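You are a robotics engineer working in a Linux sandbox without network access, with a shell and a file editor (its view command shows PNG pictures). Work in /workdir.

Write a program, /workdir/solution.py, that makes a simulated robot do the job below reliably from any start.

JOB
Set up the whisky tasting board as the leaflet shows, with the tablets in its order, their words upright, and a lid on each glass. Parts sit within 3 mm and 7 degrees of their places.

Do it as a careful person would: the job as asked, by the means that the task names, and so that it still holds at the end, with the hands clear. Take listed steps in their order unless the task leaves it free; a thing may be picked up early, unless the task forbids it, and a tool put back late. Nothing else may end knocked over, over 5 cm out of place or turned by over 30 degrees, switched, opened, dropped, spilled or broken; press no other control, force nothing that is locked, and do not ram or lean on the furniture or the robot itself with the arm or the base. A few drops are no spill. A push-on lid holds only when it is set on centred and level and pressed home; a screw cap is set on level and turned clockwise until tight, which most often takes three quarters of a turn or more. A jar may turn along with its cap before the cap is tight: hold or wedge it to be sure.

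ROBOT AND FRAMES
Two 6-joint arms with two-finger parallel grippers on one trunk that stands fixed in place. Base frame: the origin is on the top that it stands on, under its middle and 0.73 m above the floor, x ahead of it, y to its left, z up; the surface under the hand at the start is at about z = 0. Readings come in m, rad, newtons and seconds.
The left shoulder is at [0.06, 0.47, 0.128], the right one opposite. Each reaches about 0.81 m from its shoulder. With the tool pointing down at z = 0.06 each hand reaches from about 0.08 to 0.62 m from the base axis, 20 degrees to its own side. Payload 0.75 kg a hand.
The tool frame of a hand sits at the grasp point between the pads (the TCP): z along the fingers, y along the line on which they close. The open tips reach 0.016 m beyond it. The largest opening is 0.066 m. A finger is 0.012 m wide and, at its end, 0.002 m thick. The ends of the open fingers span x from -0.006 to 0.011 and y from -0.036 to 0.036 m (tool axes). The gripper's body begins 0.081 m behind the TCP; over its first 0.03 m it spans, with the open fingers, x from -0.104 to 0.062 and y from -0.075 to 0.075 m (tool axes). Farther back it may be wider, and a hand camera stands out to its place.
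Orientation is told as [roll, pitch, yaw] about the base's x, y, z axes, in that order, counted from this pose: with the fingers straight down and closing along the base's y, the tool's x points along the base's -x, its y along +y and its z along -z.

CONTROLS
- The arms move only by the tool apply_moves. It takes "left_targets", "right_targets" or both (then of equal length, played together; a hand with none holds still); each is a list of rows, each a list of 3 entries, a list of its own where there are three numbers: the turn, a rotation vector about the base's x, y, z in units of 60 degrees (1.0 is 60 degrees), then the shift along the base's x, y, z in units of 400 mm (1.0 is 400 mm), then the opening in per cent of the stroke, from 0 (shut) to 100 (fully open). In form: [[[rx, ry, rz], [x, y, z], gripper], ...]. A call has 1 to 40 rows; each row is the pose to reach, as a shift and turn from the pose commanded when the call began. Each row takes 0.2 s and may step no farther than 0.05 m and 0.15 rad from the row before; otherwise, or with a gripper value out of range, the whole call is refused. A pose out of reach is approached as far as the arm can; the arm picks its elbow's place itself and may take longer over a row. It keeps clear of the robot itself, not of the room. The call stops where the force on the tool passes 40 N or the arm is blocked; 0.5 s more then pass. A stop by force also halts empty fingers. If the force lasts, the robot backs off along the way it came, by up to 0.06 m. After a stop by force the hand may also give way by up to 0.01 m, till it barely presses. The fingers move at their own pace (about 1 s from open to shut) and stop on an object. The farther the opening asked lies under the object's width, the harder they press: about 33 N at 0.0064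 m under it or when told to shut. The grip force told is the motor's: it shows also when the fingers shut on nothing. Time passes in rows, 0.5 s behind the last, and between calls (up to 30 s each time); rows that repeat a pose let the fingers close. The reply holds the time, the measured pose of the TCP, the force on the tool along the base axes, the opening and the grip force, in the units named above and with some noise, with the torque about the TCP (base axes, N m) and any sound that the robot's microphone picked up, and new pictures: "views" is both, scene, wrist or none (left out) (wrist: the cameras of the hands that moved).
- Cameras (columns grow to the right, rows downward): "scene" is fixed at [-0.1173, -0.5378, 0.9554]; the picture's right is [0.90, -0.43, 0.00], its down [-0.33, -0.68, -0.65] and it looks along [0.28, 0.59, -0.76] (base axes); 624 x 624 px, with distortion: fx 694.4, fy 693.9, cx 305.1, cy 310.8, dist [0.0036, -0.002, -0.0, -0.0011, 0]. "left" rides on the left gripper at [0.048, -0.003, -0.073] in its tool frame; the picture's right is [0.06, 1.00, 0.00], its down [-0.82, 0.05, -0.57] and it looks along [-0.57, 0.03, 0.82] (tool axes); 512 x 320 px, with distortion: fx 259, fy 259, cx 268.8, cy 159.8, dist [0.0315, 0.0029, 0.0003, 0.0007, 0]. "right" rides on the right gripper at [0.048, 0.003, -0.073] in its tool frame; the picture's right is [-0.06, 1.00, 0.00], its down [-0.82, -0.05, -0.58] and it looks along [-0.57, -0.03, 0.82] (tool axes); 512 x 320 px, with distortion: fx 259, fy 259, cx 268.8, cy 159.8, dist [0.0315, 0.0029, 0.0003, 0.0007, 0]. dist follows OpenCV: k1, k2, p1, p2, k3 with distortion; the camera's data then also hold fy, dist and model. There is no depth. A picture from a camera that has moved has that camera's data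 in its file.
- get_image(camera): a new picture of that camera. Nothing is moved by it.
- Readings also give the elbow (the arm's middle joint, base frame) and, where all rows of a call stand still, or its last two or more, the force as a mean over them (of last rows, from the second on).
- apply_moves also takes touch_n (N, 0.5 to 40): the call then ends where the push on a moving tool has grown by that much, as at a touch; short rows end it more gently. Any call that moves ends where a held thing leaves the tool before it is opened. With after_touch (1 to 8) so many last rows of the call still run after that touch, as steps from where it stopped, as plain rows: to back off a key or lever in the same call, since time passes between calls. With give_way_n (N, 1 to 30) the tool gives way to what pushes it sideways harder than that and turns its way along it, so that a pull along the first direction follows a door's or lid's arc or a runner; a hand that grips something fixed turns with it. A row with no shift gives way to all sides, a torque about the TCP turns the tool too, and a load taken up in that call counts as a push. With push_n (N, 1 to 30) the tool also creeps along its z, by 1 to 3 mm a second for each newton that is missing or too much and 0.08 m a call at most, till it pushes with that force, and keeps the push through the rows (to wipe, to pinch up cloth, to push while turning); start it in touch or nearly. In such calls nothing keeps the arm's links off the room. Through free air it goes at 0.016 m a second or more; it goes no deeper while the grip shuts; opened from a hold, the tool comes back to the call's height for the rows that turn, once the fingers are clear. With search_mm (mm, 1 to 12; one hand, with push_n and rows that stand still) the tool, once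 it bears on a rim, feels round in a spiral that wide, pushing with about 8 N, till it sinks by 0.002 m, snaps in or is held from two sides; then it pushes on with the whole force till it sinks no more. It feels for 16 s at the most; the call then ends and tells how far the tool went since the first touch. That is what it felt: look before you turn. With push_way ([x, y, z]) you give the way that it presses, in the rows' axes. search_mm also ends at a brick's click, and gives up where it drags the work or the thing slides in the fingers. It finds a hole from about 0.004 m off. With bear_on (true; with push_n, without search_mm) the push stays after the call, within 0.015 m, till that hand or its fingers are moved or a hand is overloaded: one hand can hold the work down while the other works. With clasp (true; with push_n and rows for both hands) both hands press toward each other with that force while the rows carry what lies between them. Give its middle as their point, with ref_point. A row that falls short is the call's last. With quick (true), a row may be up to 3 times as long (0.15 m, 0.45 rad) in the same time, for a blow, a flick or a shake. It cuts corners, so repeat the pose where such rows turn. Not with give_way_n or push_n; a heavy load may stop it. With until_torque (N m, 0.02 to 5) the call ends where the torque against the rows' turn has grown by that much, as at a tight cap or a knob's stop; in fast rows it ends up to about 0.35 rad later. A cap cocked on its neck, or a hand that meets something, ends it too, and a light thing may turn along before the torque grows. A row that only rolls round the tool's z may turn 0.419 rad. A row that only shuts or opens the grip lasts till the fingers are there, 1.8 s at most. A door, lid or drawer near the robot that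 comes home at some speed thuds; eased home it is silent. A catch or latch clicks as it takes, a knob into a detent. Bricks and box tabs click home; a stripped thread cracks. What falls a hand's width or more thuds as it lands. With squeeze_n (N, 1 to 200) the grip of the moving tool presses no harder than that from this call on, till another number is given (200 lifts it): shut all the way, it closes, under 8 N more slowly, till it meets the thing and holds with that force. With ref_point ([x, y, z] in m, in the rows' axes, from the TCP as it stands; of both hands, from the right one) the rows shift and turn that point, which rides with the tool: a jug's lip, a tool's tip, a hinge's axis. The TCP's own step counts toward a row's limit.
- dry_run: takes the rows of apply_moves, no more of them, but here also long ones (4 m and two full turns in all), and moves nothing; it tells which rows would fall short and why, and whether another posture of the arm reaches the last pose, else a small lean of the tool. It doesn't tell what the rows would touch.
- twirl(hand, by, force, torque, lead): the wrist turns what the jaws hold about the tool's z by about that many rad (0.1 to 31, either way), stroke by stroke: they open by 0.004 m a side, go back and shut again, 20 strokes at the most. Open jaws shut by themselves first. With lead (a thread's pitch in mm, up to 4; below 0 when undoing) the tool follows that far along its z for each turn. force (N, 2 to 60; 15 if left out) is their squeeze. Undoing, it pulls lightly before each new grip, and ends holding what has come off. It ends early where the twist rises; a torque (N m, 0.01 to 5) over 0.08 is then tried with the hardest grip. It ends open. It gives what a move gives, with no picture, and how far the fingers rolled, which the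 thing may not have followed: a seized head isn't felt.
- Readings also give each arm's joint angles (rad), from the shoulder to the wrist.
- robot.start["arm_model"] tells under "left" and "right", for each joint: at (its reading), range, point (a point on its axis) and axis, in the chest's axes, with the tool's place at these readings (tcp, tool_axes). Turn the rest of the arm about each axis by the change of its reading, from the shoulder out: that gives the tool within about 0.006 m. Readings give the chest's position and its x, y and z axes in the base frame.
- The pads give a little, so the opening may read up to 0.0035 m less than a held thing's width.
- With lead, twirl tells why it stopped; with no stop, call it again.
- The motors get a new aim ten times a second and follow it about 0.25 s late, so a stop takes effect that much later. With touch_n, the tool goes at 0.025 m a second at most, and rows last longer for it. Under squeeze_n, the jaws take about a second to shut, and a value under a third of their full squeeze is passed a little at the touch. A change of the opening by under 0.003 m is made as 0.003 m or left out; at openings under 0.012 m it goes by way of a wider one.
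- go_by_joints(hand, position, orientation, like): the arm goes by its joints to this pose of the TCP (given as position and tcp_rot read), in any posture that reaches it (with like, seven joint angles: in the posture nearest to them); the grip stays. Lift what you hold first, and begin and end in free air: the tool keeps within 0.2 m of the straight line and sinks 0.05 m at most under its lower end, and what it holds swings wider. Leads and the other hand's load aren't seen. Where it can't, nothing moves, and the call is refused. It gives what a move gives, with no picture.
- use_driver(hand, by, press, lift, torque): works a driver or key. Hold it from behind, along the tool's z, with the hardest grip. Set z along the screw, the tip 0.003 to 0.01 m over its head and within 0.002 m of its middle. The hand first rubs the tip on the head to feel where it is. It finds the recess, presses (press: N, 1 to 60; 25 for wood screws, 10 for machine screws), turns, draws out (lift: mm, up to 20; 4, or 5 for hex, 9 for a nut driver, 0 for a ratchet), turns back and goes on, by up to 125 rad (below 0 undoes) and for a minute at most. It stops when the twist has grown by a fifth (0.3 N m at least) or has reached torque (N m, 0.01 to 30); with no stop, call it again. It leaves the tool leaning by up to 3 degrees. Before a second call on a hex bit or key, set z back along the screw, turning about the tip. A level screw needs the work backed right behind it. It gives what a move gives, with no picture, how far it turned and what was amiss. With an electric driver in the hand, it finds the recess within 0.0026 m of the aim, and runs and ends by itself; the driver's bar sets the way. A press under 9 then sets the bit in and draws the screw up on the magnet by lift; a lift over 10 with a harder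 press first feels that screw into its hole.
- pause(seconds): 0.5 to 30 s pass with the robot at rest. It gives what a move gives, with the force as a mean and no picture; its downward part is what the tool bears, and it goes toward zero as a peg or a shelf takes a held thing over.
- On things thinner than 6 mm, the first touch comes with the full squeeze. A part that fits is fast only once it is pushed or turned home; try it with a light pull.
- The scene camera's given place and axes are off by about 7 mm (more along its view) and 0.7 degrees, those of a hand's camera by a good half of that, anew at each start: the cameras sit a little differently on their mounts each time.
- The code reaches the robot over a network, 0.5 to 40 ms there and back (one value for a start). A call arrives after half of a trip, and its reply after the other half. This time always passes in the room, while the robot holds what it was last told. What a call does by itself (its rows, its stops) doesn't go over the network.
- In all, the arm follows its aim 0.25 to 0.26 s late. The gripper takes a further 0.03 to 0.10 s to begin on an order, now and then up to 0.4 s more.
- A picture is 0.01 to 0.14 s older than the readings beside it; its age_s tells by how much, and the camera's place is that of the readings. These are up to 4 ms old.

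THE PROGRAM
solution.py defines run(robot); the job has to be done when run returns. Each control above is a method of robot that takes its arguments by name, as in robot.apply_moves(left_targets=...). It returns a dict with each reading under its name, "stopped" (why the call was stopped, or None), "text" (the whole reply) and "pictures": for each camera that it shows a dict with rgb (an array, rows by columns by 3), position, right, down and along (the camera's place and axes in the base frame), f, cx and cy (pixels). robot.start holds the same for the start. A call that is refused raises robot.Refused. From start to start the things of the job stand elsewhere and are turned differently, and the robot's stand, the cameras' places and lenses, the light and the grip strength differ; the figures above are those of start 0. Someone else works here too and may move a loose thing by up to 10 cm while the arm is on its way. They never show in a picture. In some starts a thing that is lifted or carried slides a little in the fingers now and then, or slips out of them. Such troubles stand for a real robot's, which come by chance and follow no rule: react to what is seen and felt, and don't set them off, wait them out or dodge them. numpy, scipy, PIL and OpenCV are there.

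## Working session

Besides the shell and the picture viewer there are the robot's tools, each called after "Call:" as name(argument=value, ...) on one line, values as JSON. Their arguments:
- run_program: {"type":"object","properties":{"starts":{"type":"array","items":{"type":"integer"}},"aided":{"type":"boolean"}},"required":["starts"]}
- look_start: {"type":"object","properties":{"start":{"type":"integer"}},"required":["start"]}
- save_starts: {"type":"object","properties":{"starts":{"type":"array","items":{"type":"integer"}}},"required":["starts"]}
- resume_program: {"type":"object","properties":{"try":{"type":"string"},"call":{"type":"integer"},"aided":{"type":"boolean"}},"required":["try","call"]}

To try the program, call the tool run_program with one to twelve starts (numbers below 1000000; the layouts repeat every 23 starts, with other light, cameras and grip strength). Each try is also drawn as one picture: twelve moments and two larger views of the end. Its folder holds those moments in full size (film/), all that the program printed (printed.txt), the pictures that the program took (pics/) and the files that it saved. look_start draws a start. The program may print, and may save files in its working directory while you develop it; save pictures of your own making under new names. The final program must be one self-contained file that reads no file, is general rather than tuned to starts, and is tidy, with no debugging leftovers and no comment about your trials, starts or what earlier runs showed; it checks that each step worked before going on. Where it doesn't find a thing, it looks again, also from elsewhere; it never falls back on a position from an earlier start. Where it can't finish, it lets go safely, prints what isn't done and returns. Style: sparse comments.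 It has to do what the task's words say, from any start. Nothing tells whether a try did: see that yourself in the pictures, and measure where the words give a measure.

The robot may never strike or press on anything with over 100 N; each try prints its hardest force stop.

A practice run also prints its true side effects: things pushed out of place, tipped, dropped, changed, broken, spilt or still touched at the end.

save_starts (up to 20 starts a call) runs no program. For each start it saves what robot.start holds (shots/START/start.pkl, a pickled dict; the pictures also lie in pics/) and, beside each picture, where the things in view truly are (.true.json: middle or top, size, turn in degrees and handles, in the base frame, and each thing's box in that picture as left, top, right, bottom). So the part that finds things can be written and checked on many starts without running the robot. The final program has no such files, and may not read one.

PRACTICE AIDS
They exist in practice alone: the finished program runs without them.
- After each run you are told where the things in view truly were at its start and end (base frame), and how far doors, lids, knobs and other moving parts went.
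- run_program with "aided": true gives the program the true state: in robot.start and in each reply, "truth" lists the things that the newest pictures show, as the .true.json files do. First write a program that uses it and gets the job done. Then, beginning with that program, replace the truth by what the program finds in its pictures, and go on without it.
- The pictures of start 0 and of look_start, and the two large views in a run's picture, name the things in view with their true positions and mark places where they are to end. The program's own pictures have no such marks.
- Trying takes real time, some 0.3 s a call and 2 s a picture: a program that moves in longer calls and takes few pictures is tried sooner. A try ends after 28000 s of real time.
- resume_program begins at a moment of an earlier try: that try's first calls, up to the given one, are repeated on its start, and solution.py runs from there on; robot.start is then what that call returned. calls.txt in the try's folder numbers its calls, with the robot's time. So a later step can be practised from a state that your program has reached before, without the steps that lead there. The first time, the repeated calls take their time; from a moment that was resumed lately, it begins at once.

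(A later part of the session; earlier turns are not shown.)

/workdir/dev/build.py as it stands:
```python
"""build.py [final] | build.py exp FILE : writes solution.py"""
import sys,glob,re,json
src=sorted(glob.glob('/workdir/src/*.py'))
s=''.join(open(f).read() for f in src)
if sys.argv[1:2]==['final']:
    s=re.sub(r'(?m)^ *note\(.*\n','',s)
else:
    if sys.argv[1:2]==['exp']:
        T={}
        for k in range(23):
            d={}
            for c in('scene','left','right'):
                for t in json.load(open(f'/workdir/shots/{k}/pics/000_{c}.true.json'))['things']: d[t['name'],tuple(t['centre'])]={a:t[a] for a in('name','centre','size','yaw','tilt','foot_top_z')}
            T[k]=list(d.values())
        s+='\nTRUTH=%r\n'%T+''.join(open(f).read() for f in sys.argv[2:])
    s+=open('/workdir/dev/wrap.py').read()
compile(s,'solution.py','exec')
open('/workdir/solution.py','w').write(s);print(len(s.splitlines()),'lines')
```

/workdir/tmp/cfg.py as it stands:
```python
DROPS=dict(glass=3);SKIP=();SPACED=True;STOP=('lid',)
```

```bash
cd /workdir && cat src/j_lookout.py src/e_shapes.py tmp/drop.py
```

```text
# ---------------------------------------------------------------- keeping track

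WORK_AREA = ((MAP_XY > [0, -0.28]) & (MAP_XY < [0.66, 0.62])).all(-1)


class Lookout(Hands):
    """Finds the things, and finds them again."""

    def calibrate(self, views):
        """Finds the board and, from it, the errors of both arms. Adds the views that this takes."""
        guesses = guess_board(views)
        results = [sight_board(view, guesses, True) for view in views]
        flips = [flip for flip, _ in results]
        flip = int(flips.count(1) > flips.count(0))
        sightings = [seen for way, seen in results if way == flip]
        if len(sightings) < 2:
            raise Trouble("the board was not found")
        for arm in self.arms:
            more = self.look_at_board(arm, guesses[flip], 7)
            sightings += [sight_board(view, [guesses[flip]], True)[1] for view in more]
            views += more
        fingers = [sight_fingers([view for view in views if view.arm is arm]) for arm in self.arms]
        board = calibrate(self.arms, guesses[flip], [s for s in sightings if s], fingers)
        for view in views:
            view.place()
        sightings = [sight_board(view, [board], False)[1] for view in views]
        self.scene.board = calibrate(self.arms, board, [s for s in sightings if s], fingers)
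        for view in views:
            view.place()

    def read_leaflet(self, views):
        """Finds the table's walls and the leaflets, and reads the order of the tablets."""
        scene = self.scene
        learn_table(views)
        table = vote(views, 0.0, is_table)[0]
        leaflets = find_leaflets(views, table)
        order = next(filter(None, (read_order(leaflet, views) for leaflet in leaflets)), None)
        if order is None:
            raise Trouble("the leaflet could not be read")
        scene.back, scene.left = MAP_X[(table > 0.5).sum(1) > 10].max(), MAP_Y[(table > 0.5).sum(0) > 30].max()
        scene.fixed = [solid.moved(leaflet) for leaflet in leaflets for solid in LEAFLET_SOLIDS]
        scene.places = board_places(order, scene.board[1, 0] < 0)
        self.leaflet_line = min(leaflet[0, 3] for leaflet in leaflets)

    def survey(self):
        """Looks round till the board, the leaflet and all parts are found."""
        scene, views = self.scene, []
        for last in (False, False, True):
            views += self.look_round()
            try:
                if scene.board is None:
                    self.calibrate(views)
                if not scene.places:
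                    self.read_leaflet(views)
            except Trouble:
                if last:
                    raise
                continue
            self.find_missing(views)
            if scene.complete():
                break
        table, counts = vote(views, 0.0, is_table)
        before = (MAP_XY[..., 0] > 0.03) & (MAP_XY[..., 0] < self.leaflet_line)
        scene.obstacles = find_obstacles(views, self.free(12 * MM) & (counts > 1) & (table < 0.3) & before)
        scene.unknown = []
        note("STATE", dump(self))

    def free(self, margin, without=()):
        return self.scene.free(margin, [solid for arm in self.arms for solid in arm.base], without)

    def find_missing(self, views):
        scene, (_, counts) = self.scene, vote(views, 0.0, is_table)
        seen = WORK_AREA & (counts > 1)
        for tint in TINTS:
            for pose in find_racked(tint, views, seen) if scene.lacking(Tablet, tint) else []:
                scene.add(Thing(Tablet, pose, tint))
                scene.fixed.append(Solid(pose, -RACK_FLOOR, 0.01, 0, (0.036, 0.016)))
            if scene.lacking(Tablet, tint):
                shares = [vote(views, height * MM, lambda _, colours: has_tint(colours, tint))[0] for height in (6, 18, 30, 45)]
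                area = seen & (blur(np.max(shares, 0), 2) > 0.3) & cells_clear(scene.parts(), 0)
                floors = [(0, area), (12 * MM, area), (BOARD_TOP * MM, area & scene.over_board(0))]
                for pose in find_fallen(Tablet, views, floors, Tablet.falls)[:1]:
                    scene.add(Thing(Tablet, pose, tint))

        def admit(kind, poses):
            for pose in poses:
                alone = all(gap(pose, thing.pose) > 25 * MM for thing in scene.things if thing.kind is kind)
                alone &= gaps_at(scene.parts(), pose[None], kind.balls)[0] > -10 * MM
                if scene.lacking(kind) and alone and (kind is not Lid or is_brass(pose, steep_views(views, pose[:3, 3]))):
                    scene.add(Thing(kind, pose))

        for floor, area in ((0, self.free(8 * MM)), (BOARD_TOP * MM, scene.over_board(0) & cells_clear(scene.parts(), 8 * MM))):
            for kind in filter(scene.lacking, (Glass, Lid, Jug)):
                admit(kind, find_upright(kind, views, area & seen, scene.lacking(kind), floor))
        for glass in [thing for thing in scene.things if thing.kind is Glass and thing.place and scene.lacking(Lid)]:
            admit(Lid, find_fallen(Lid, views, [(glass.pose[2, 3] + LID_SEAT, ~cells_clear(glass.solids(), 0))], Lid.falls))
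        for kind in filter(scene.lacking, (Glass, Lid, Jug)):
            alike = [solid for thing in scene.things if thing.kind in (kind, Glass) for solid in thing.solids()]
            area, bare = seen & (counts > 2) & cells_clear(alike, 14 * MM) & self.free(-12 * MM), self.free(22 * MM)
            floors = [(0, area & bare), (0, area & ~bare), (19 * MM, area & scene.over_board(0.05))]
            admit(kind, find_fallen(kind, views, floors[:1], [kind.lying]))
            if scene.lacking(kind):
                admit(kind, find_fallen(kind, views, floors, kind.falls))

    def refit(self, thing, views, leeway=0.0):
        """Corrects the pose of a resting thing; tells whether it shows there."""
        fits = [fit(thing.outline, thing.pose, views, (0.3, 0.3, 3, 3, 3, 1), shift(thing.middle), spreads) for spreads in (FINE, COARSE)]
        found = fits[int(fits[1].support > fits[0].support + 0.05)]
        note("refit", thing.name, [round(float(f.support), 2) for f in fits], found.count, delta(thing.pose, found.pose), mark(views[0], thing.outline, found.pose) if views else "")
        if thing.kind is Lid and len(views) > 1 and not is_brass(found.pose, views):
            return False
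        if found.support > thing.kind.least:
            thing.pose = found.pose
        return found.support > thing.kind.least - leeway

    def settle(self, thing, place, board, play=6 * MM):
        """Counts a thing as placed if it shows in the place; the hole then fixes it better than sight does."""
        local = inverse(board) @ thing.pose
        goal = min(turned_alike(thing.kind, place.local), key=lambda T: abs(wrap(yaw_of(T) - yaw_of(local))))
        error = abs(untwist(inverse(goal) @ local))
        note("PLACED", thing.name, delta(board @ goal, thing.pose))
        thing.place = None
        if norm(error[3:5]) < play and error[5] < 6 * MM and norm(error[:3 if thing.kind.heading else 2]) < 5 * DEG:
            thing.pose, thing.place = self.scene.board @ goal, place

    def follow_board(self, views):
        """Finds the board anew if it does not show where it was; tells whether it is known now."""
        def fitted(guess):
            return fit(BOARD_OUTLINE, guess, views, (0.1, 0.1, 4, 10, 10, 0.5), spreads=COARSE)

        views = [view.copy() for view in views]
        for view in views:
            self.scene.mask(view)
        found = fitted(self.scene.board)
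        note("board again", found.support, found.count, delta(self.scene.board, found.pose))
        if found.count < 150:
            return True
        if found.support < 0.65:
            found = max(found, *map(fitted, guess_board(views)), key=lambda found: found.support)
        if found.support > 0.55:
            self.scene.move_board(found.pose)
        return found.support > 0.55

    def look_again(self, spot):
        """Checks what is where, first round a spot, then everywhere till nothing is missing."""
        scene = self.scene
        for attempt in range(3):
            if attempt == 0:
                arm = min(self.arms, key=lambda arm: norm(arm.shoulder[:2] - spot[:2]))
                views = self.look_over(arm, spot * [1, 1, 0] + grid(*[np.arange(-0.12, 0.13, 0.03)] * 2, [0, 0.125]), 7)
            else:
                views = self.look_round()
            if not self.follow_board(views):
                continue
            for thing in list(scene.things):
                near = steep_views(views, thing.middle)
                if len(near) > 1 and not thing.place and (thing.fallen or not self.refit(thing, near, 0.05)):
                    scene.things.remove(thing)
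            for place in scene.open_places():
                thing = Thing(place.kind, scene.goal(place), place.tint)
                near = steep_views(views, thing.middle)
                if len(near) > 1 and scene.lacking(place.kind, place.tint) and self.refit(thing, near, -0.12):
                    scene.things.append(thing)
                    self.settle(thing, place, scene.board)
            self.find_missing(views)
            note("STATE", dump(self))
            if scene.complete():
                return

    def inspect(self):
        """Looks whether the parts still sit in their places. A glass is vouched for by its lid."""
        scene = self.scene
        things = [thing for thing in scene.things if thing.kind is not Glass]
        self.focus = scene.board[:3, 3]
        arm = min(self.arms, key=lambda arm: norm(arm.shoulder - self.focus))
        views = self.look_over(arm, np.array([thing.middle for thing in things]), 6, (0.22, 0.33))
        if not self.follow_board(views):
            raise Trouble("the board is not where it was")
        for thing in things:
            near = steep_views(views, thing.middle, 4)
            if near and not self.refit(thing, near, 0.05):
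                scene.things.remove(thing)
            else:
                self.settle(thing, thing.place, scene.board, 3.5 * MM)
        if not scene.complete():
            raise Trouble("a part has left its place")


# ---------------------------------------------------------------- the things, in mm

BOARD_TOP = 24
STATIONS = (-125, -45, 35)
GLASS_ROW, SLOT_ROW, JUG_SPOT = 18, -40, 122


def board_outline():
    outline = Outline()

    def border(x, y, half_x, half_y, step, side):
        for way, long, short in ((X, half_y, half_x), (Y, half_x, half_y)):
            for out in (way, -way):
                middle, run = np.array([x, y, BOARD_TOP]) + out * short, np.cross(Z, out) * (long - 2)
                outline.straight([(0, -1), (0, 0), (-1, 0)], middle - run, middle + run, out * side, Z,
                                 max(2, int(2 * long / step)), kind=FALL, inner=True)

    border(0, 0, 170, 56, 6, 1)
    for x, y, radius in [(x, GLASS_ROW, 27.5) for x in STATIONS] + [(JUG_SPOT, 0, 26.5)]:
        outline.sweep([(0, -1), (0, 0), (-1, 0)], (circle(radius, BOARD_TOP, 40) + [x, y, 0]) * MM,
                      -circle(1, 0, 40), Z, kind=FALL, inner=True)
    for x in STATIONS:
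        border(x, SLOT_ROW, 22.8, 3.8, 3.5, -1)
    return outline


def fingers_outline(width):
    outline = Outline()
    for corners in finger_outlines(width):
        for ends, count in zip(([0, 1], [1, 2], [2, 3]), (24, 6, 24)):
            outline.tube(corners[ends] / MM, 0, count)
    return outline


BOARD_OUTLINE = board_outline()


def ring(radius, z):
    return circle(radius, z, 40)[np.r_[:40, 0]]


def ball_ring(radius, z, size, count=8):
    return np.c_[circle(radius, z, count), np.full(count, size)] * MM


def stack(*discs):
    return [Solid(np.eye(4), *np.array(disc) * MM) for disc in discs]


# A thing is held at the height waist, where it is width wide, by the spot pad of fingers that close along one of closings.
Site = namedtuple("Site", "waist width opening closings pad")
PAD, TIP = np.array([(3.2, 0, 8), (8.2, 0, 15.7)]) * MM


def site(waist, width, opening, closings=circle(1, 0, 24), pad=PAD):
    return Site(waist * MM, width * MM, opening * MM, np.array(closings), pad)


class Kind:
    """What the parts of one sort share. A part's origin is the middle of its underside.

    It is held at the first of its sites, and at the others only when it has fallen.
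    It repeats itself after a turn by heading, which costs a plan turned_cost, and sinks by depth into its place.
    A standing find counts when its score and its support add up to proof; with less support than least, a thing is gone.
    Fallen, it is looked for at the tilts and spins in falls. Past side_tilt it shows its side_outline.
    It lies at the tilt and spin in lying, and comes upright when it is let go at the tilt in righting.
    """
    heading, turned_cost = None, 0
    proof, least = 1.2, 0.66
    side_tilt = 0.5
    depth = 10 * MM
    hover = 45 * MM

    @classmethod
    def outline_at(cls, pose):
        return cls.side_outline if tilt_of(pose) > cls.side_tilt else cls.outline

    @classmethod
    def resting(cls, tilt, spin=0):
        """The pose at this tilt and spin, in degrees, in which the thing's middle is over the origin and it touches the table."""
        pose = frame(turn(0, tilt * DEG) @ turn(2, spin * DEG)) @ shift(-Z * cls.height / 2)
        return raised(pose, -min(solid.moved(pose).corners()[:, 2].min() for solid in cls.solids))


BOWL = [(13, 47), (22, 55), (27.9, 76), (23.6, 100), (20.8, 123)]


class Glass(Kind):
    name, height = "glass", 125 * MM
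    sites = [site(76, 55, 66), site(25, 8, 26)]
    hover, proof, least = 68 * MM, 0.88, 0.44
    falls, lying, righting = grid((25, 40, 55, 68, 79, 88.5, 99), [0]), (88.5, 0), 10
    body = outline = Outline().tube(ring(20.55, 125.4), 0, 60, DARK_LINE).flank(BOWL, 20, ANY_LINE)
    in_hand = Outline().tube(ring(20.55, 125.4), 0, 60, DARK_LINE).tube(ring(7.9, 43.7), 0, 30, THIN_LINE).flank(BOWL, 12, ANY_LINE)
    side_outline = (Outline().tube(ring(20.55, 125.4), 0, 24).flank(BOWL, 20)
                    .tube([(0, 0, 10), (0, 0, 36)], 2.2, 8).tube(ring(26, 1), 0, 30))
    solids = stack((0, 4, 26.3), (4, 45, 7), (45, 56, 22), (56, 100, 28), (100, 125, 23.5))
    balls = np.vstack([beads((0, 0, 76, 29), (0, 0, 106, 26), 2), beads((0, 0, 15, 8), (0, 0, 45, 16), 2), ball_ring(22, 4, 4, 12)])


FLANGE = [(17, 6.5), (24, 6.5), (23.1, 8.8), (8, 8.8)]


class Lid(Kind):
    name, height = "lid", 25 * MM
    sites = [site(20, 15, 34), site(7.5, 47, 62)]
    depth, side_tilt = 7 * MM, 1.3
    falls, lying, righting = grid((22, 45, 136, 180), [0]), (136, 0), 60
    body = outline = in_hand = (Outline().rims(FLANGE, 48, inner=True)
                                .flank([(8, 11), (8, 21)], 5).rims([(8, 20), (8, 22.7), (6.2, 25), (0, 25)], 20))
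    side_outline = Outline().rims([(0, 0), (14.3, 0), (17.5, 6.5)], 24, inner=True).rims(FLANGE, 48)
    solids = stack((0, 6.5, 18), (6.5, 9, 24), (9, 25, 8))
    balls = np.vstack([ball_ring(21, 6, 4, 12), ball_ring(13, 4, 4, 6), ball_ring(0, 17, 8, 1)])


JUG_LIP = [(22.1 * np.cos(a), 22.1 * np.sin(a)) for a in np.radians(np.arange(-120, 121, 30))]
JUG_LIP = np.c_[[(-27.8, 0), (-27.1, -2.8), (-20.9, -10.3), *JUG_LIP, (-20.9, 10.3), (-27.1, 2.8), (-27.8, 0)], np.full(15, 67.8)]
JUG_HANDLE = np.insert([(27, 61), (33.4, 62.6), (40.3, 59), (43.6, 48.6), (41.4, 38.7), (36.2, 30.7), (30, 25.7)], 1, 0, 1)


def jug_wall():
    return (Outline((21, 67)).flank([(25, 3), (25, 32)], 8).flank([(24.2, 36), (21.5, 53)], 4)
            .rims([(0, 0), (24, 0), (25, 1.5), (25, 30)], 30))


class Jug(Kind):
    name, height = "jug", 68 * MM
    sites = [site(30, 48, 64, turn(2, grid((0, 180), range(-36, 37, 12)).sum(1) * DEG) @ Y), site(20, 48, 64)]
    hover, proof, least = 58 * MM, 1.1, 0.58
    heading = 2 * np.pi
    falls, lying, righting = grid((25, 45, 68, 92), [0]), (92, -32), 12
    body = Outline().tube(ring(22.1, 67.8), 0, 40).flank([(25, 3), (25, 32)], 6)
    outline = in_hand = jug_wall().tube(JUG_LIP, 0, 60).tube(JUG_HANDLE, 3.2, 14)
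    side_outline = jug_wall().rims([(21, 55), (22.1, 67.8), (0, 67.8)], 24, inner=True)
    solids = stack((0, 68, 25)) + [Solid(shift([0.0095, 0, 0]), 0.025, 0.068, 0.005, (0.0325, 0))]
    balls = np.vstack([ball_ring(20, 5, 5, 12), beads((0, 0, 26, 26), (0, 0, 50, 28), 2), beads((34, 0, 34, 10), (37, 0, 55, 11), 2)])


def tablet_outline(bottom):
    """The edges of a tablet that stands this deep in a slot."""
    def section(a, b):
        return (np.array([(1, -1), (1, 1), (-1, 1), (-1, -1), (1, -1), (1, 1)]) * [a - 0.35, b - 0.35]).tolist()

    outline = Outline().straight(section(22, 3), (0, 0, bottom + 2), (0, 0, 42), X, Y, 14)
    for corners, run, outward, count in ((section(3, 22), 20 * X, Y, 16), (section(22, 22), 1.5 * Y, X, 2)):
        outline.straight(corners[:4], 22 * Z - run, 22 * Z + run, outward, Z, count, inner=True)
        if not bottom:
            outline.straight(corners[2:], 22 * Z - run, 22 * Z + run, outward, Z, count)
    return outline


class Tablet(Kind):
    name, height = "tablet", 44 * MM
    sites = [site(31, 43, 54, (X, -X)), site(34, 43, 52, (X, -X), TIP), site(22, 43, 52, (Z, -Z), TIP)]
    falls, lying = [(0, 0), (25, 0), (45, 0), (60, 0), (75, 0), (90, 0), (22, 90), (45, 90)], (90, 0)
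    depth = 15 * MM
    heading, turned_cost = np.pi, 2
    outline = tablet_outline(15)
    side_outline = in_hand = tablet_outline(0)
    solids = [Solid(np.eye(4), 0, 0.044, 0, (0.022, 0.003))]
    balls = np.vstack([beads((-18, 0, z, 4), (18, 0, z, 4), 5) for z in (4, 22)])


LEAN = frame(turn(0, 63 * DEG))
LEAFLET = Outline()
for ends in ([(-205, 0, 0), (205, 0, 0)], [(-210, 5, 0), (-210, 292, 0)], [(210, 5, 0), (210, 292, 0)]):
    LEAFLET.tube(carry(LEAN, np.array(ends, float)), 0, 40)
LEAFLET_SOLIDS = [Solid(LEAN @ shift([0, 0.1485, 0]), -0.05, 0.001, 0, (0.21, 0.1485)), block((-0.21, 0.11, 0), (0.21, 0.2, 0.2))]
LEAFLET_TABLETS = np.array([(-76, 61.5, 0), (-47.5, 57.5, 0), (-18.5, 52.5, 0)]) * MM

# ---- practice only: drop the carried thing once
import os as _os
_drng=np.random.default_rng(int.from_bytes(_os.urandom(4),'big'))
class _Dropper:
    def __init__(s,arm): s.arm,s.r=arm,arm.robot;s.Refused=s.r.Refused
    def __getattr__(s,n): return getattr(s.r,n)
    def apply_moves(s,**k):
        a=s.arm;rows=k[a.name+'_targets'];a.robot=s.r
        i=int(_drng.integers(min(3,len(rows)-1),len(rows)))
        g=min(100,100*(a.width+5*MM)/FULL_OPENING)
        rows=[[r[0],r[1],g if j>=i else r[2]] for j,r in enumerate(rows[:i+2])]
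        o=s.r.apply_moves(**{a.name+'_targets':rows})
        s.r.pause(seconds=1.5)
        o=dict(s.r.apply_moves(**{a.name+'_targets':[[[0,0,0],[0,0,0],0]]}));o['stopped']='injected drop row %d'%i
        t=s.r.get_image(camera='scene').get('truth',[])
        s.job.lost=[x for x in t if x['tilt']>8 and 'leaflet' not in x['name']]
        note('DROPPED',s.job.held.thing.name,'at',(a.pose@s.job.held.thing.grip)[:3,3]/MM,[(x['name'],x['centre'],x['yaw'],x['tilt']) for x in s.job.lost])
        return o
_go0=Hands.go
def _go(self,arm,state,load=None,without=()):
    if load is not None and self.held:
        th=self.held.thing;n=self.__dict__.setdefault('ndrop',Counter())
        if n[th.kind.name]<DROPS.get(th.kind.name,0) and tilt_of(th.pose)<.2 and not self.__dict__.get('just'):
            n[th.kind.name]+=1;self.just=SPACED;arm.anchor();arm.robot=_Dropper(arm);arm.robot.job=self
    return _go0(self,arm,state,load,without)
Hands.go=_go
_settle0=Lookout.settle
def _settle(self,*a,**k):
    self.just=False;return _settle0(self,*a,**k)
Lookout.settle=_settle
_la0=Lookout.look_again
def _la(self,spot):
    for x in self.__dict__.get('lost',[]) if SKIP else []:
        kind={'lid':Lid,'jug':Jug,'tablet':Tablet,'glass':Glass}[x['name'].split()[-1]];key=(x['name'],tuple(np.round(x['centre'],2)))
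        gone=self.__dict__.setdefault('gone',set())
        if key in gone or kind.name not in SKIP: continue
        gone.add(key)
        ps=[p for p in self.scene.open_places() if p.kind is kind and (kind is not Tablet or p.tint==x['name'].split()[0])]
        if ps: self.scene.places.remove(ps[0]);self.scene.fixed.append(Solid(upright(*x['centre'][:2]),0,.05 if kind in(Jug,Glass) else .03,.035))
    return _la0(self,spot)
Lookout.look_again=_la
_fill0=Job.fill
class _Done(Exception): pass
def _fill(self,place):
    if place.kind.name in globals().get('STOP',()): raise Trouble('x') if 0 else _Done()
    return _fill0(self,place)
Job.fill=_fill
_work0=Job.work
def _work(self):
    with suppress(_Done): _work0(self)
Job.work=_work
```

```bash
cd /workdir && echo "DROPS=dict(tablet=3);SKIP=();SPACED=True;STOP=('glass',)" > tmp/cfg.py; python3 dev/build.py exp tmp/drop.py tmp/cfg.py && tail -3 solution.py && cat dev/ev.py dev/show.py
```

```text
2254 lines
            o.pop('text',None)
            if 'pictures' in o: o['pictures']={c:{a:(cv2.imencode('.png',b)[1] if a=='rgb' else b) for a,b in p.items()} for c,p in o['pictures'].items()}
        [_pickle.dump(_rec.log[i:i+100],open('log%02d.pkl'%(i//100),'wb')) for i in range(0,len(_rec.log),100)];_pickle.dump((_marks,_states),open('marks.pkl','wb'))
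"""ev.py RUN [from]: main events after the first trouble"""
import sys,glob,re
for d in sorted(glob.glob(f'/workdir/runs/{sys.argv[1]}*')):
    print(d.split('/')[-1],open(d+'/printed.txt').read().strip()[-300:]);on=len(sys.argv)>2;seen=set()
    for l in open(d+'/notes.txt').read().splitlines():
        w=l.split()
        if len(w)<2 or not w[0].isdigit():
            if 'Error' in l or 'line' in l: print('  !!',l)
            continue
        if len(sys.argv)>2 and int(w[0])<int(sys.argv[2]): continue
        on|=w[1] in('TROUBLE','DROPPED','fallen?')
        if not on: continue
        r=lambda s:re.sub(r' +',' ',re.sub(r'(\d)\.\d*',r'\1',s))
        if w[1]=='DROPPED':
            new=[x for x in eval(l.split('] ',1)[1]) if (x[0],round(x[1][0],2),round(x[1][1],2)) not in seen];seen|={(x[0],round(x[1][0],2),round(x[1][1],2)) for x in new}
            print(' ',w[0],'DROP',w[2],[(x[0].split()[-1],[round(1000*c) for c in x[1]],x[3]) for x in new])
        elif w[1]=='TROUBLE' and 'injected' not in l: print(' ',l[:120])
        elif w[1]=='MOVE': print('   ',r(l).replace('MOVE ','').replace('pitch ','p'))
        elif w[1]=='fallen?': print('   ',w[0],'fallen?',[(a,[int(x) for x in b],c) for a,b,c in eval(l.split(' ',3)[3])[:2]])
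"""show.py RUN [-s scale] [-c cols] [-z x0,y0,x1,y1] [-r] calls... : pictures with the fitted outlines"""
import sys,pickle,cv2,numpy as np,argparse
sys.path.insert(0,'/workdir/tmp');from mo import montage
p=argparse.ArgumentParser();p.add_argument('run');p.add_argument('calls',type=int,nargs='+');p.add_argument('-s',type=float,default=1.2);p.add_argument('-c',type=int,default=3);p.add_argument('-z');p.add_argument('-r',action='store_true');p.add_argument('-g',type=float,default=1.25)
a=p.parse_args();import glob;L=sum((pickle.load(open(f,'rb')) for f in sorted(glob.glob(f'/workdir/runs/{a.run}/log*.pkl'))),[]);M=pickle.load(open(f'/workdir/runs/{a.run}/marks.pkl','rb'))[0];ims=[]
z=list(map(int,a.z.split(','))) if a.z else [0,0,512,320]
for c in a.calls:
    for h,pic in L[c][2].get('pictures',{}).items():
        im=np.clip(cv2.imdecode(pic['rgb'],1)[...,::-1]*a.g,0,255).astype(np.uint8)[z[1]:z[3],z[0]:z[2]];im=cv2.resize(im,None,fx=a.s,fy=a.s,interpolation=cv2.INTER_CUBIC)
        for k,(i,n,uv,_) in enumerate([m for m in M if m[0]==c and m[1]==h and not a.r]):
            for u in uv: cv2.circle(im,tuple((((u-z[:2]+.5)*a.s-.5)*16).astype(int)),16,[(255,0,255),(255,255,0),(0,255,0),(0,0,255)][k%4],-1,cv2.LINE_AA,4)
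        cv2.putText(im,str(c),(3,14),0,.5,(0,255,255));ims.append(im)
montage(ims,'/workdir/tmp/a.png',a.c)
```

Call:
run_program(starts=[0,1,3,4], aided=true)

```text
start 0: the program ran to its end; ended at 748 s after 395 calls; force stops 0; side effects: none; picture: runs/029_start0/film.png
truly, at the start (base frame, m): tasting board middle [0.381, 0.131, 0.012], turned -80.0 degrees; nosing glass middle [0.452, 0.46, 0.063], turned 172.0 degrees; nosing lid middle [0.098, 0.15, 0.013], turned -116.0 degrees; yellow tablet middle [0.213, 0.27, 0.027], turned -90.0 degrees; nosing glass middle [0.337, 0.374, 0.063], turned 101.0 degrees; nosing lid middle [0.152, 0.046, 0.013], turned -66.0 degrees; red tablet middle [0.213, 0.2, 0.027], turned -90.0 degrees; nosing glass middle [0.41, -0.148, 0.063], turned 134.0 degrees; nosing lid middle [0.118, -0.12, 0.013], turned 62.0 degrees; blue tablet middle [0.213, 0.34, 0.027], turned -90.0 degrees; little jug middle [0.225, -0.06, 0.034], turned 113.0 degrees; perished seal middle [0.408, -0.49, 0.004], turned 90.0 degrees; optic top middle [0.408, -0.41, 0.01], turned 90.0 degrees; sight glass middle [0.408, -0.33, 0.026], turned 90.0 degrees; optic leaflet middle [0.577, -0.37, 0.133], turned -90.0 degrees; corked nut middle [0.408, -0.26, 0.021], turned 90.0 degrees
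truly, at the end (base frame, m): tasting board middle [0.381, 0.131, 0.012], turned -80.0 degrees; nosing glass middle [0.452, 0.46, 0.063], turned 172.0 degrees; nosing lid middle [0.098, 0.15, 0.013], turned -116.0 degrees; yellow tablet middle [0.32, 0.246, 0.031], turned 99.0 degrees; nosing glass middle [0.337, 0.374, 0.063], turned 101.0 degrees; nosing lid middle [0.152, 0.046, 0.013], turned -66.0 degrees; red tablet middle [0.333, 0.167, 0.031], turned 100.0 degrees; nosing glass middle [0.41, -0.148, 0.063], turned 134.0 degrees; nosing lid middle [0.118, -0.12, 0.013], turned 62.0 degrees; blue tablet middle [0.347, 0.09, 0.031], turned 100.0 degrees; little jug middle [0.225, -0.06, 0.034], turned 113.0 degrees; optic top middle [0.408, -0.41, 0.01], turned 90.0 degrees; new seal middle [0.278, -0.49, 0.004], turned 90.0 degrees; sight glass middle [0.408, -0.33, 0.026], turned 90.0 degrees; perished seal middle [0.408, -0.49, 0.004], turned 90.0 degrees; optic leaflet middle [0.577, -0.37, 0.133], turned -90.0 degrees
Looking again, since carrying was stopped: injected drop row 8.
Looking again, since no way was found to bring the yellow tablet.
solution.py:201: RuntimeWarning: invalid value encountered in arcsin
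  angles = [natural + wrap(yaw - natural), -np.arcsin(R[..., 2, 0]), np.arctan2(R[..., 2, 1], R[..., 2, 2])]
Looking again, since carrying was stopped: injected drop row 4.
Looking again, since carrying was stopped: injected drop row 16.

start 1: the program ran to its end; ended at 581 s after 286 calls; force stops 0; side effects: none; picture: runs/029_start1/film.png
truly, at the start (base frame, m): tasting board middle [0.368, 0.138, 0.012], turned -80.0 degrees; nosing glass middle [0.301, 0.393, 0.063], turned -37.0 degrees; nosing lid middle [0.231, 0.093, 0.013], turned -97.0 degrees; yellow tablet middle [0.213, 0.27, 0.027], turned -90.0 degrees; nosing glass middle [0.466, 0.427, 0.063], turned -158.0 degrees; nosing lid middle [0.141, 0.133, 0.013], turned 126.0 degrees; red tablet middle [0.213, 0.2, 0.027], turned -90.0 degrees; nosing glass middle [0.412, -0.113, 0.063], turned 133.0 degrees; nosing lid middle [0.171, 0.018, 0.013], turned 20.0 degrees; blue tablet middle [0.213, 0.34, 0.027], turned -90.0 degrees; little jug middle [0.23, -0.088, 0.034], turned 79.0 degrees; perished seal middle [0.408, -0.49, 0.004], turned 90.0 degrees; optic top middle [0.408, -0.41, 0.01], turned 90.0 degrees; sight glass middle [0.408, -0.33, 0.026], turned 90.0 degrees; new seal middle [0.278, -0.49, 0.004], turned 90.0 degrees; optic leaflet middle [0.577, -0.37, 0.133], turned -90.0 degrees
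truly, at the end (base frame, m): tasting board middle [0.368, 0.138, 0.012], turned -80.0 degrees; nosing glass middle [0.301, 0.393, 0.063], turned -37.0 degrees; nosing lid middle [0.231, 0.093, 0.013], turned -97.0 degrees; yellow tablet middle [0.309, 0.255, 0.031], turned -80.0 degrees; nosing glass middle [0.466, 0.427, 0.063], turned -158.0 degrees; nosing lid middle [0.141, 0.133, 0.013], turned 126.0 degrees; red tablet middle [0.321, 0.176, 0.031], turned -80.0 degrees; nosing glass middle [0.412, -0.113, 0.063], turned 133.0 degrees; nosing lid middle [0.171, 0.018, 0.013], turned 20.0 degrees; blue tablet middle [0.335, 0.096, 0.031], turned 100.0 degrees; little jug middle [0.23, -0.088, 0.034], turned 79.0 degrees; optic top middle [0.408, -0.41, 0.01], turned 90.0 degrees; sight glass middle [0.408, -0.33, 0.026], turned 90.0 degrees; new seal middle [0.278, -0.49, 0.004], turned 90.0 degrees; perished seal middle [0.408, -0.49, 0.004], turned 90.0 degrees; optic leaflet middle [0.577, -0.37, 0.133], turned -90.0 degrees
Looking again, since carrying was stopped: injected drop row 5.
Looking again, since carrying was stopped: injected drop row 6.
Looking again, since carrying was stopped: injected drop row 14.

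start 3: the program ran to its end; ended at 742 s after 321 calls; force stops 0; side effects: none; picture: runs/029_start3/film.png
truly, at the start (base frame, m): tasting board middle [0.37, 0.177, 0.012], turned -89.0 degrees; nosing glass middle [0.096, 0.194, 0.063], turned 102.0 degrees; nosing lid middle [0.245, 0.089, 0.013], turned 88.0 degrees; yellow tablet middle [0.213, 0.27, 0.027], turned -90.0 degrees; nosing glass middle [0.486, 0.428, 0.063], turned -5.0 degrees; nosing lid middle [0.06, 0.097, 0.013], turned 44.0 degrees; red tablet middle [0.213, 0.2, 0.027], turned -90.0 degrees; nosing glass middle [0.223, -0.007, 0.063], turned 84.0 degrees; nosing lid middle [0.116, -0.074, 0.013], turned 170.0 degrees; blue tablet middle [0.213, 0.34, 0.027], turned -90.0 degrees; little jug middle [0.143, 0.105, 0.034], turned 80.0 degrees; perished seal middle [0.408, -0.49, 0.004], turned 90.0 degrees; optic top middle [0.408, -0.41, 0.01], turned 90.0 degrees; sight glass middle [0.408, -0.33, 0.026], turned 90.0 degrees; new seal middle [0.278, -0.49, 0.004], turned 90.0 degrees; optic leaflet middle [0.577, -0.37, 0.133], turned -90.0 degrees
truly, at the end (base frame, m): tasting board middle [0.37, 0.177, 0.012], turned -89.0 degrees; nosing glass middle [0.096, 0.194, 0.063], turned 102.0 degrees; nosing lid middle [0.245, 0.089, 0.013], turned 88.0 degrees; yellow tablet middle [0.327, 0.301, 0.031], turned -89.0 degrees; nosing glass middle [0.486, 0.428, 0.063], turned -5.0 degrees; nosing lid middle [0.06, 0.097, 0.013], turned 44.0 degrees; red tablet middle [0.269, 0.219, 0.003], turned -85.0 degrees; nosing glass middle [0.223, -0.007, 0.063], turned 84.0 degrees; nosing lid middle [0.116, -0.074, 0.013], turned 170.0 degrees; blue tablet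 middle [0.213, 0.34, 0.027], turned -90.0 degrees; little jug middle [0.143, 0.105, 0.034], turned 80.0 degrees; optic top middle [0.408, -0.41, 0.01], turned 90.0 degrees; sight glass middle [0.408, -0.33, 0.026], turned 90.0 degrees; new seal middle [0.278, -0.49, 0.004], turned 90.0 degrees; perished seal middle [0.408, -0.49, 0.004], turned 90.0 degrees; optic leaflet middle [0.577, -0.37, 0.133], turned -90.0 degrees
Looking again, since carrying was stopped: injected drop row 7.
Looking again, since carrying was stopped: injected drop row 3.
Looking again, since the red tablet is not where it was.
solution.py:201: RuntimeWarning: invalid value encountered in arcsin
  angles = [natural + wrap(yaw - natural), -np.arcsin(R[..., 2, 0]), np.arctan2(R[..., 2, 1], R[..., 2, 2])]
Looking again, since no way was found to bring the red tablet.
Looking again, since no way was found to bring the red tablet.
Looking again, since no way was found to bring the red tablet.
Looking again, since no way was found to bring the red tablet.
Looking again, since no way was found to bring the red tablet.
Looking again, since no way was found to bring the red tablet.
Looking again, since no way was found to bring the red tablet.
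Stopped: no way was found to bring the red tablet. Not done: red tablet, blue tablet, glass 3, glass 2, glass 1, lid on glass 3, lid on glass 2, lid on glass 1, jug.

start 4: the program ran to its end; ended at 767 s after 418 calls; force stops 0; side effects: none; picture: runs/029_start4/film.png
truly, at the start (base frame, m): tasting board middle [0.341, 0.132, 0.012], turned -108.0 degrees; nosing glass middle [0.279, 0.446, 0.063], turned 151.0 degrees; nosing lid middle [0.14, 0.278, 0.013], turned -107.0 degrees; yellow tablet middle [0.213, 0.27, 0.027], turned -90.0 degrees; nosing glass middle [0.412, 0.443, 0.063], turned 141.0 degrees; nosing lid middle [0.142, -0.101, 0.013], turned 105.0 degrees; red tablet middle [0.213, 0.2, 0.027], turned -90.0 degrees; nosing glass middle [0.405, -0.171, 0.063], turned 120.0 degrees; nosing lid middle [0.128, 0.1, 0.013], turned -160.0 degrees; blue tablet middle [0.213, 0.34, 0.027], turned -90.0 degrees; little jug middle [0.314, -0.108, 0.034], turned -73.0 degrees; perished seal middle [0.408, -0.49, 0.004], turned 90.0 degrees; optic top middle [0.408, -0.41, 0.01], turned 90.0 degrees; sight glass middle [0.408, -0.33, 0.026], turned 90.0 degrees; new seal middle [0.278, -0.49, 0.004], turned 90.0 degrees; optic leaflet middle [0.577, -0.37, 0.133], turned -90.0 degrees
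truly, at the end (base frame, m): tasting board middle [0.341, 0.132, 0.012], turned -108.0 degrees; nosing glass middle [0.279, 0.446, 0.063], turned 151.0 degrees; nosing lid middle [0.14, 0.278, 0.013], turned -107.0 degrees; yellow tablet middle [0.342, 0.263, 0.031], turned 72.0 degrees; nosing glass middle [0.412, 0.443, 0.063], turned 141.0 degrees; nosing lid middle [0.142, -0.101, 0.013], turned 105.0 degrees; red tablet middle [0.318, 0.188, 0.031], turned -108.0 degrees; nosing glass middle [0.405, -0.171, 0.063], turned 120.0 degrees; nosing lid middle [0.128, 0.1, 0.013], turned -160.0 degrees; blue tablet middle [0.292, 0.111, 0.031], turned -109.0 degrees; little jug middle [0.314, -0.108, 0.034], turned -73.0 degrees; optic top middle [0.408, -0.41, 0.01], turned 90.0 degrees; sight glass middle [0.408, -0.33, 0.026], turned 90.0 degrees; new seal middle [0.278, -0.49, 0.004], turned 90.0 degrees; perished seal middle [0.408, -0.49, 0.004], turned 90.0 degrees; optic leaflet middle [0.577, -0.37, 0.133], turned -90.0 degrees
Looking again, since carrying was stopped: injected drop row 3.
Looking again, since there is no room to set the yellow tablet down.
Looking again, since carrying was stopped: injected drop row 8.
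Looking again, since carrying was stopped: injected drop row 17.
solution.py:201: RuntimeWarning: invalid value encountered in arcsin
  angles = [natural + wrap(yaw - natural), -np.arcsin(R[..., 2, 0]), np.arctan2(R[..., 2, 1], R[..., 2, 2])]
Looking again, since there is no room to set the blue tablet down.
```

```bash
cd /workdir && python3 dev/ev.py 029 | cut -c1-200
```

```text
029_start0 on.py:201: RuntimeWarning: invalid value encountered in arcsin
  angles = [natural + wrap(yaw - natural), -np.arcsin(R[..., 2, 0]), np.arctan2(R[..., 2, 1], R[..., 2, 2])]
Looking again, since carrying was stopped: injected drop row 4.
Looking again, since carrying was stopped: injected drop row 16.
  96 DROP yellow [('tablet', [271, 231, 3], 90)]
    113 fallen? [(0.85, [268, 255, 5], 93), (0.85, [268, 255, 6], 93)]
  113 TROUBLE no way was found to bring the yellow tablet
    127 fallen? [(0.89, [274, 212, 7], 93), (0.88, [268, 256, 6], 93)]
    127 yellow tablet left 25 p-9 -6 from [293 237 6] to [288 112 3 ] False
    155 yellow tablet left 14 p-48 41 from [288 112 4] to [319 250 9 ] True
    200 red tablet left 0 p-0 0 from [213 202 5] to [334 171 9 ] True
  214 DROP red [('tablet', [258, 177, 3], 90)]
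    231 fallen? [(0.82, [281, 182, 3], 88), (0.81, [280, 180, 10], 100)]
    231 red tablet left 25 p-10 -11 from [280 181 2] to [273 120 3 ] False
    260 red tablet left 15 p-48 41 from [273 119 3] to [333 171 9 ] True
    298 blue tablet left 1 p-10 -10 from [211 342 5] to [348 93 9 ] True
  312 DROP blue [('tablet', [375, 180, 27], 90)]
    329 fallen? [(0.83, [390, 201, 29], 94), (0.83, [390, 201, 29], 93)]
    329 blue tablet left 26 p-10 -13 from [392 170 28] to [290 73 3 ] False
    358 blue tablet left 15 p-48 41 from [290 71 3] to [348 93 9 ] True
029_start1 Looking again, since carrying was stopped: injected drop row 5.
Looking again, since carrying was stopped: injected drop row 6.
Looking again, since carrying was stopped: injected drop row 14.
  93 DROP yellow []
    110 fallen? [(0.88, [258, 254, 0], 1), (0.87, [258, 254, 1], 1)]
    110 yellow tablet left 1 p-0 0 from [258 254 0] to [310 252 9 ] True
    149 red tablet left 0 p0 0 from [214 197 4] to [323 174 9 ] True
  163 DROP red []
    180 red tablet left 1 p-0 0 from [274 178 4] to [323 174 9 ] True
    214 blue tablet left 1 p-10 -9 from [215 338 4] to [337 95 9 ] True
  229 DROP blue []
    246 fallen? [(0.83, [349, 136, 24], 4), (0.83, [349, 136, 24], 4)]
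    246 blue tablet left 1 p-0 -3 from [349 135 23] to [337 95 9 ] True
029_start3  tablet.
Looking again, since no way was found to bring the red tablet.
Looking again, since no way was found to bring the red tablet.
Stopped: no way was found to bring the red tablet. Not done: red tablet, blue tablet, glass 3, glass 2, glass 1, lid on glass 3, lid on glass 2, lid on glass 1, jug.
  94 DROP yellow []
    112 yellow tablet left 1 p-0 0 from [284 303 4] to [332 301 9 ] True
    144 red tablet left 0 p0 0 from [218 200 5] to [333 221 9 ] True
  158 DROP red []
    175 red tablet left 1 p-10 -9 from [226 191 5 ] to [333 221 9 ] True
  207 TROUBLE the red tablet is not where it was
    222 fallen? [(0.75, [277, 197, 4], 91), (0.74, [277, 197, 4], 91)]
  222 TROUBLE no way was found to bring the red tablet
    236 fallen? [(0.83, [277, 197, 2], 86), (0.81, [277, 197, 3], 88)]
  236 TROUBLE no way was found to bring the red tablet
    250 fallen? [(0.77, [253, 217, 6], 93), (0.74, [277, 197, 4], 88)]
  250 TROUBLE no way was found to bring the red tablet
    264 fallen? [(0.72, [277, 196, 4], 85), (0.71, [277, 201, -11], 66)]
  264 TROUBLE no way was found to bring the red tablet
    278 fallen? [(0.82, [276, 197, 7], 94), (0.81, [276, 197, 7], 94)]
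  278 TROUBLE no way was found to bring the red tablet
    292 fallen? [(0.7, [277, 196, 5], 89), (0.69, [277, 196, 5], 89)]
  292 TROUBLE no way was found to bring the red tablet
    306 fallen? [(0.84, [276, 197, 5], 87), (0.82, [276, 197, 6], 89)]
  306 TROUBLE no way was found to bring the red tablet
    320 fallen? [(0.8, [276, 197, 5], 89), (0.8, [276, 197, 4], 86)]
  320 TROUBLE no way was found to bring the red tablet
029_start4 gain, since carrying was stopped: injected drop row 17.
solution.py:201: RuntimeWarning: invalid value encountered in arcsin
  angles = [natural + wrap(yaw - natural), -np.arcsin(R[..., 2, 0]), np.arctan2(R[..., 2, 1], R[..., 2, 2])]
Looking again, since there is no room to set the blue tablet down.
  92 DROP yellow []
    109 yellow tablet left 1 p0 -0 from [225 265 5 ] to [339 264 9 ] True
  119 TROUBLE there is no room to set the yellow tablet down
    180 fallen? [(0.78, [223, 266, 18], 1), (0.77, [223, 266, 18], 0)]
    180 yellow tablet left 2 p0 -0 from [222 266 18] to [338 264 9 ] True
    213 red tablet left 0 p0 0 from [210 200 5] to [314 188 9 ] True
  229 DROP red []
    246 red tablet left 2 p-0 -0 from [286 179 4] to [314 188 9 ] True
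    279 blue tablet left 1 p10 10 from [210 340 3] to [290 112 9 ] True
  293 DROP blue [('tablet', [236, 128, 3], 90)]
    310 fallen? [(0.85, [236, 151, 7], 94), (0.85, [236, 151, 7], 95)]
    310 blue tablet left 24 p0 -8 from [211 132 1] to [ 76 211 3 ] False
  324 TROUBLE there is no room to set the blue tablet down
    343 fallen? [(0.85, [235, 154, 5], 93), (0.84, [235, 154, 5], 94)]
    343 blue tablet left 26 p-10 -12 from [210 135 3] to [ 83 176 3 ] False
    372 blue tablet left 16 p-48 42 from [ 84 176 3 ] to [290 112 9 ] True
```

View /workdir/runs/029_start4/film.png

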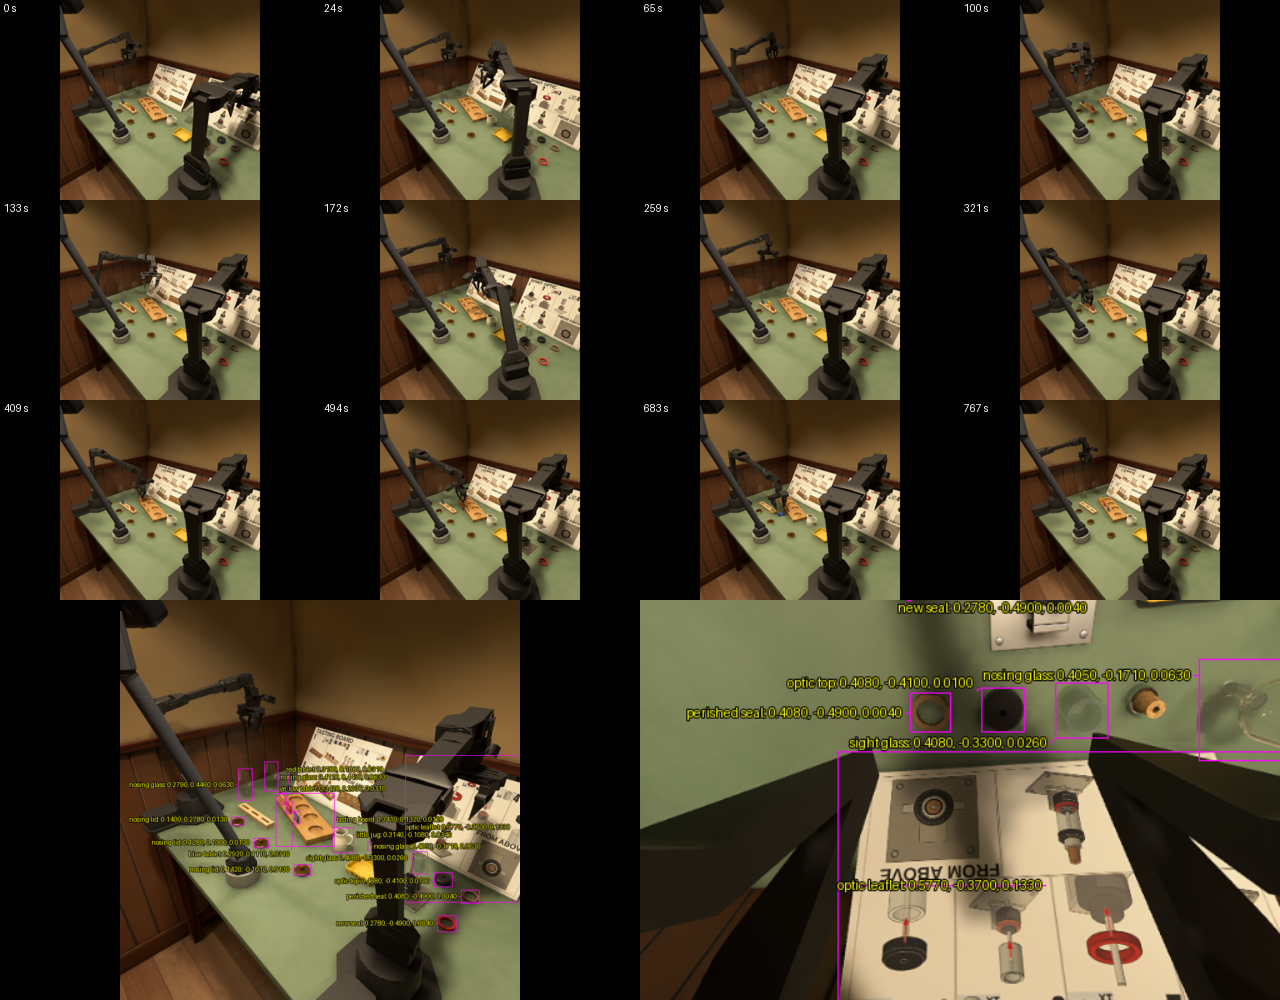

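```bash
cd /workdir && grep -n "PLACED" runs/029_start*/notes.txt | cut -c1-170; awk '$1>=158 && $1<=208' runs/029_start3/notes.txt | cut -c1-190 | grep -v STATE | head -80
```

```text
runs/029_start0/notes.txt:203:200 PLACED yellow tablet [-0.3 -0.  -1.1  0.4 -0.7 -0.2]
runs/029_start0/notes.txt:309:298 PLACED red tablet [ 0.  -0.2  0.  -0.2 -0.8  0.4]
runs/029_start0/notes.txt:412:394 PLACED blue tablet [-0.4  0.2 -0.  -0.3  0.8  0.7]
runs/029_start1/notes.txt:147:149 PLACED yellow tablet [ 0.3 -0.6  1.6  0.6  0.4 -0.5]
runs/029_start1/notes.txt:218:214 PLACED red tablet [-0.2 -1.4 -0.3  0.  -0.3  1.3]
runs/029_start1/notes.txt:297:285 PLACED blue tablet [-0.3 -0.6  0.1  0.7 -0.7  0.6]
runs/029_start3/notes.txt:137:144 PLACED yellow tablet [-0.2 -0.4 -0.7  0.  -0.1  1.6]
runs/029_start4/notes.txt:218:213 PLACED yellow tablet [-0.1 -0.1 -0.1  0.6 -0.3 -0.3]
runs/029_start4/notes.txt:290:279 PLACED red tablet [-0.4 -0.1  0.6  0.7  0.   0.4]
runs/029_start4/notes.txt:436:417 PLACED blue tablet [ 0.4  0.3 -0.4 -0.8  0.2  0.2]
158 DROPPED red tablet at [219.38 201.    37.95] []
158 STOPPED left injected drop row 3 []
158 TROUBLE carrying was stopped: injected drop row 3
158 let go 0.00
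161 anchor left False [ 0.8  0.6 -0.  -0.8  0.7 -3.6]
162 arrived 1.39
164 arrived 3.75
166 arrived 4.11
168 arrived 5.07
170 arrived 5.10
172 arrived 3.87
174 arrived 1.55
175 board again 0.94 1960 [ 0.  -0.  -0.  -0.1  0.2 -0.3]
175 refit blue tablet [0.95, 0.96] 305 [-0.1 -0.1  0.5 -0.  -0.3 -0.3] 
175 refit glass [0.69, 0.69] 201 [ 0.2 -0.1  0.1  0.2  0.9 -0.4] 
175 refit glass [0.82, 0.82] 325 [ 0.1 -0.3  0.2  1.3  0.5 -0.3] 
175 refit lid [0.99, 0.99] 745 [-0.3  0.2 -0.1 -0.1 -0.1  0.3] 
175 refit lid [0.99, 0.99] 616 [-0.1  0.3  0.  -0.2  0.2 -0.8] 
175 refit jug [0.89, 0.89] 694 [-0.2  0.7  0.5 -0.2  0.5  0.6] 
175 refit red tablet [0.64, 0.66] 384 [-0.1 -0.1  3.1 -1.3  0.6 -1.9] 
175 tablet? red [228. 193.] 0.6086993 0.73
175 MOVE red tablet left 1.76 pitch -10.00 -9.87 from [226.9  191.94   5.  ] to [333.65 221.41   9.  ] True
177 arrived 3.76
178 refit red tablet [0.78, 0.77] 64 [-0.1  0.1 -0.3 -0.  -0.1 -2.4] 
180   step 4.00 [ 0.3 -0.   0.   1.6 -0.8  8.5] [ 1.1 -1.4  3. ] 0.00
181   step 4.00 [ 0.3 -0.  -0.   0.8 -0.   4.6] [ 1.6 -0.5  2.2] 0.00
182   step 4.00 [ 0.3  0.  -0.1 -0.4  0.4 -0.2] [ 1.1 -0.8  2.5] 0.00
183 refit red tablet [0.8, 0.82] 57 [ 0.1 -0.   0.9 -0.9 -0.  -0.6] 
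183 in tool [-0.4  0.  -0.8 -0.3  0.7  0.2]
184 gripped 43.10 17.20 [ 0.2  0.2 -0.2 -1.  -0.1 -0.7]
186   slid? 0.55 66 0.70 64 [ 3.1 12.3 -1.5 -8.9  3.2  1.9]
186 in hand red tablet 0.78 64 [ 2.8 12.1 -1.4 -8.7  2.9  1.9] 43.10 
186 REPLAN 1.73
187 arrived 5.20
188   slid? 0.70 66 0.69 63 [ 1.   0.6 -0.4  0.6 -0.3  1.8]
188 in hand red tablet 0.76 63 [ 0.4  0.3 -0.2  0.2  0.   0.7] 43.10 
188 board [0.91, 0.91] 95 [ 0.  -0.   0.1  0.1 -0.3 -0.1] 
190   step 3.00 [ 0.1  0.1  0.2 -0.3 -0.4 24.8] [ 0.5 -0.8  1.7] 0.00
191   step 2.80 [-0.   0.1  0.1  0.  -0.2 22.5] [ 0.2 -0.4  2.4] 0.00
192   slid? 0.72 65 0.72 65 [0. 0. 0. 0. 0. 0.]
192 in hand red tablet 0.83 65 [-0.3 -0.5  0.2  0.3 -0.2 -0.1] 43.10 
192 board [0.84, 0.84] 81 [0.  0.  0.1 0.3 0.1 0.4] 
193   step 2.00 [-0.3 -0.5  0.3  0.5 -0.6 20.3] [ 0.8 -0.1  2.8] 0.00
194   step 2.00 [-0.3 -0.4  0.3  0.2  0.4 17.8] [ 0.4 -1.   2.7] 0.00
195   step 2.00 [-0.3 -0.4  0.2  0.   0.4 15.5] [ 1.2 -0.2  2.9] 0.00
196   step 2.00 [-0.2 -0.3  0.3  0.   0.8 13.1] [ 0.8 -0.7  2.1] 0.00
197   step 2.00 [-0.2 -0.3  0.3  0.3  0.5 12. ] [0.4 0.6 2.8] 0.00
198   step 2.00 [-0.3 -0.3  0.2  1.  -0.3  9.6] [1.4 0.5 2.7] 0.00
199   step 2.00 [-0.2 -0.3  0.2  0.2  0.7  6.9] [ 0.7 -0.4  2. ] 0.00
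200   step 2.00 [-0.2 -0.3  0.3  0.1  0.3  5.2] [ 0.8 -0.1  2.1] 0.00
201   step 2.00 [-0.2 -0.3  0.3  0.8  0.2  3. ] [ 0.9 -1.4  1.7] 0.00
202   step 2.00 [-0.1 -0.1  0.3  0.5  0.4  1.1] [ 1.1 -0.5  2. ] 0.00
203   step 2.00 [-0.1 -0.1  0.3  0.4  0.5  0.8] [ 0.6 -0.5  9.3] 1.70
204 DOWN 0.76 1.70 [-0.1 -0.1  0.3  0.4  0.5  0.8] [ 0.9 -1.4  4.5]
205 released [ 0.1  0.1  0.  -0.6  0.6  0.1]
207 refit red tablet [0.45, 0.45] 64 [ 0.   0.  -0.1 -1.7 -0.8 -0.3] 
207 TROUBLE the red tablet is not where it was
```

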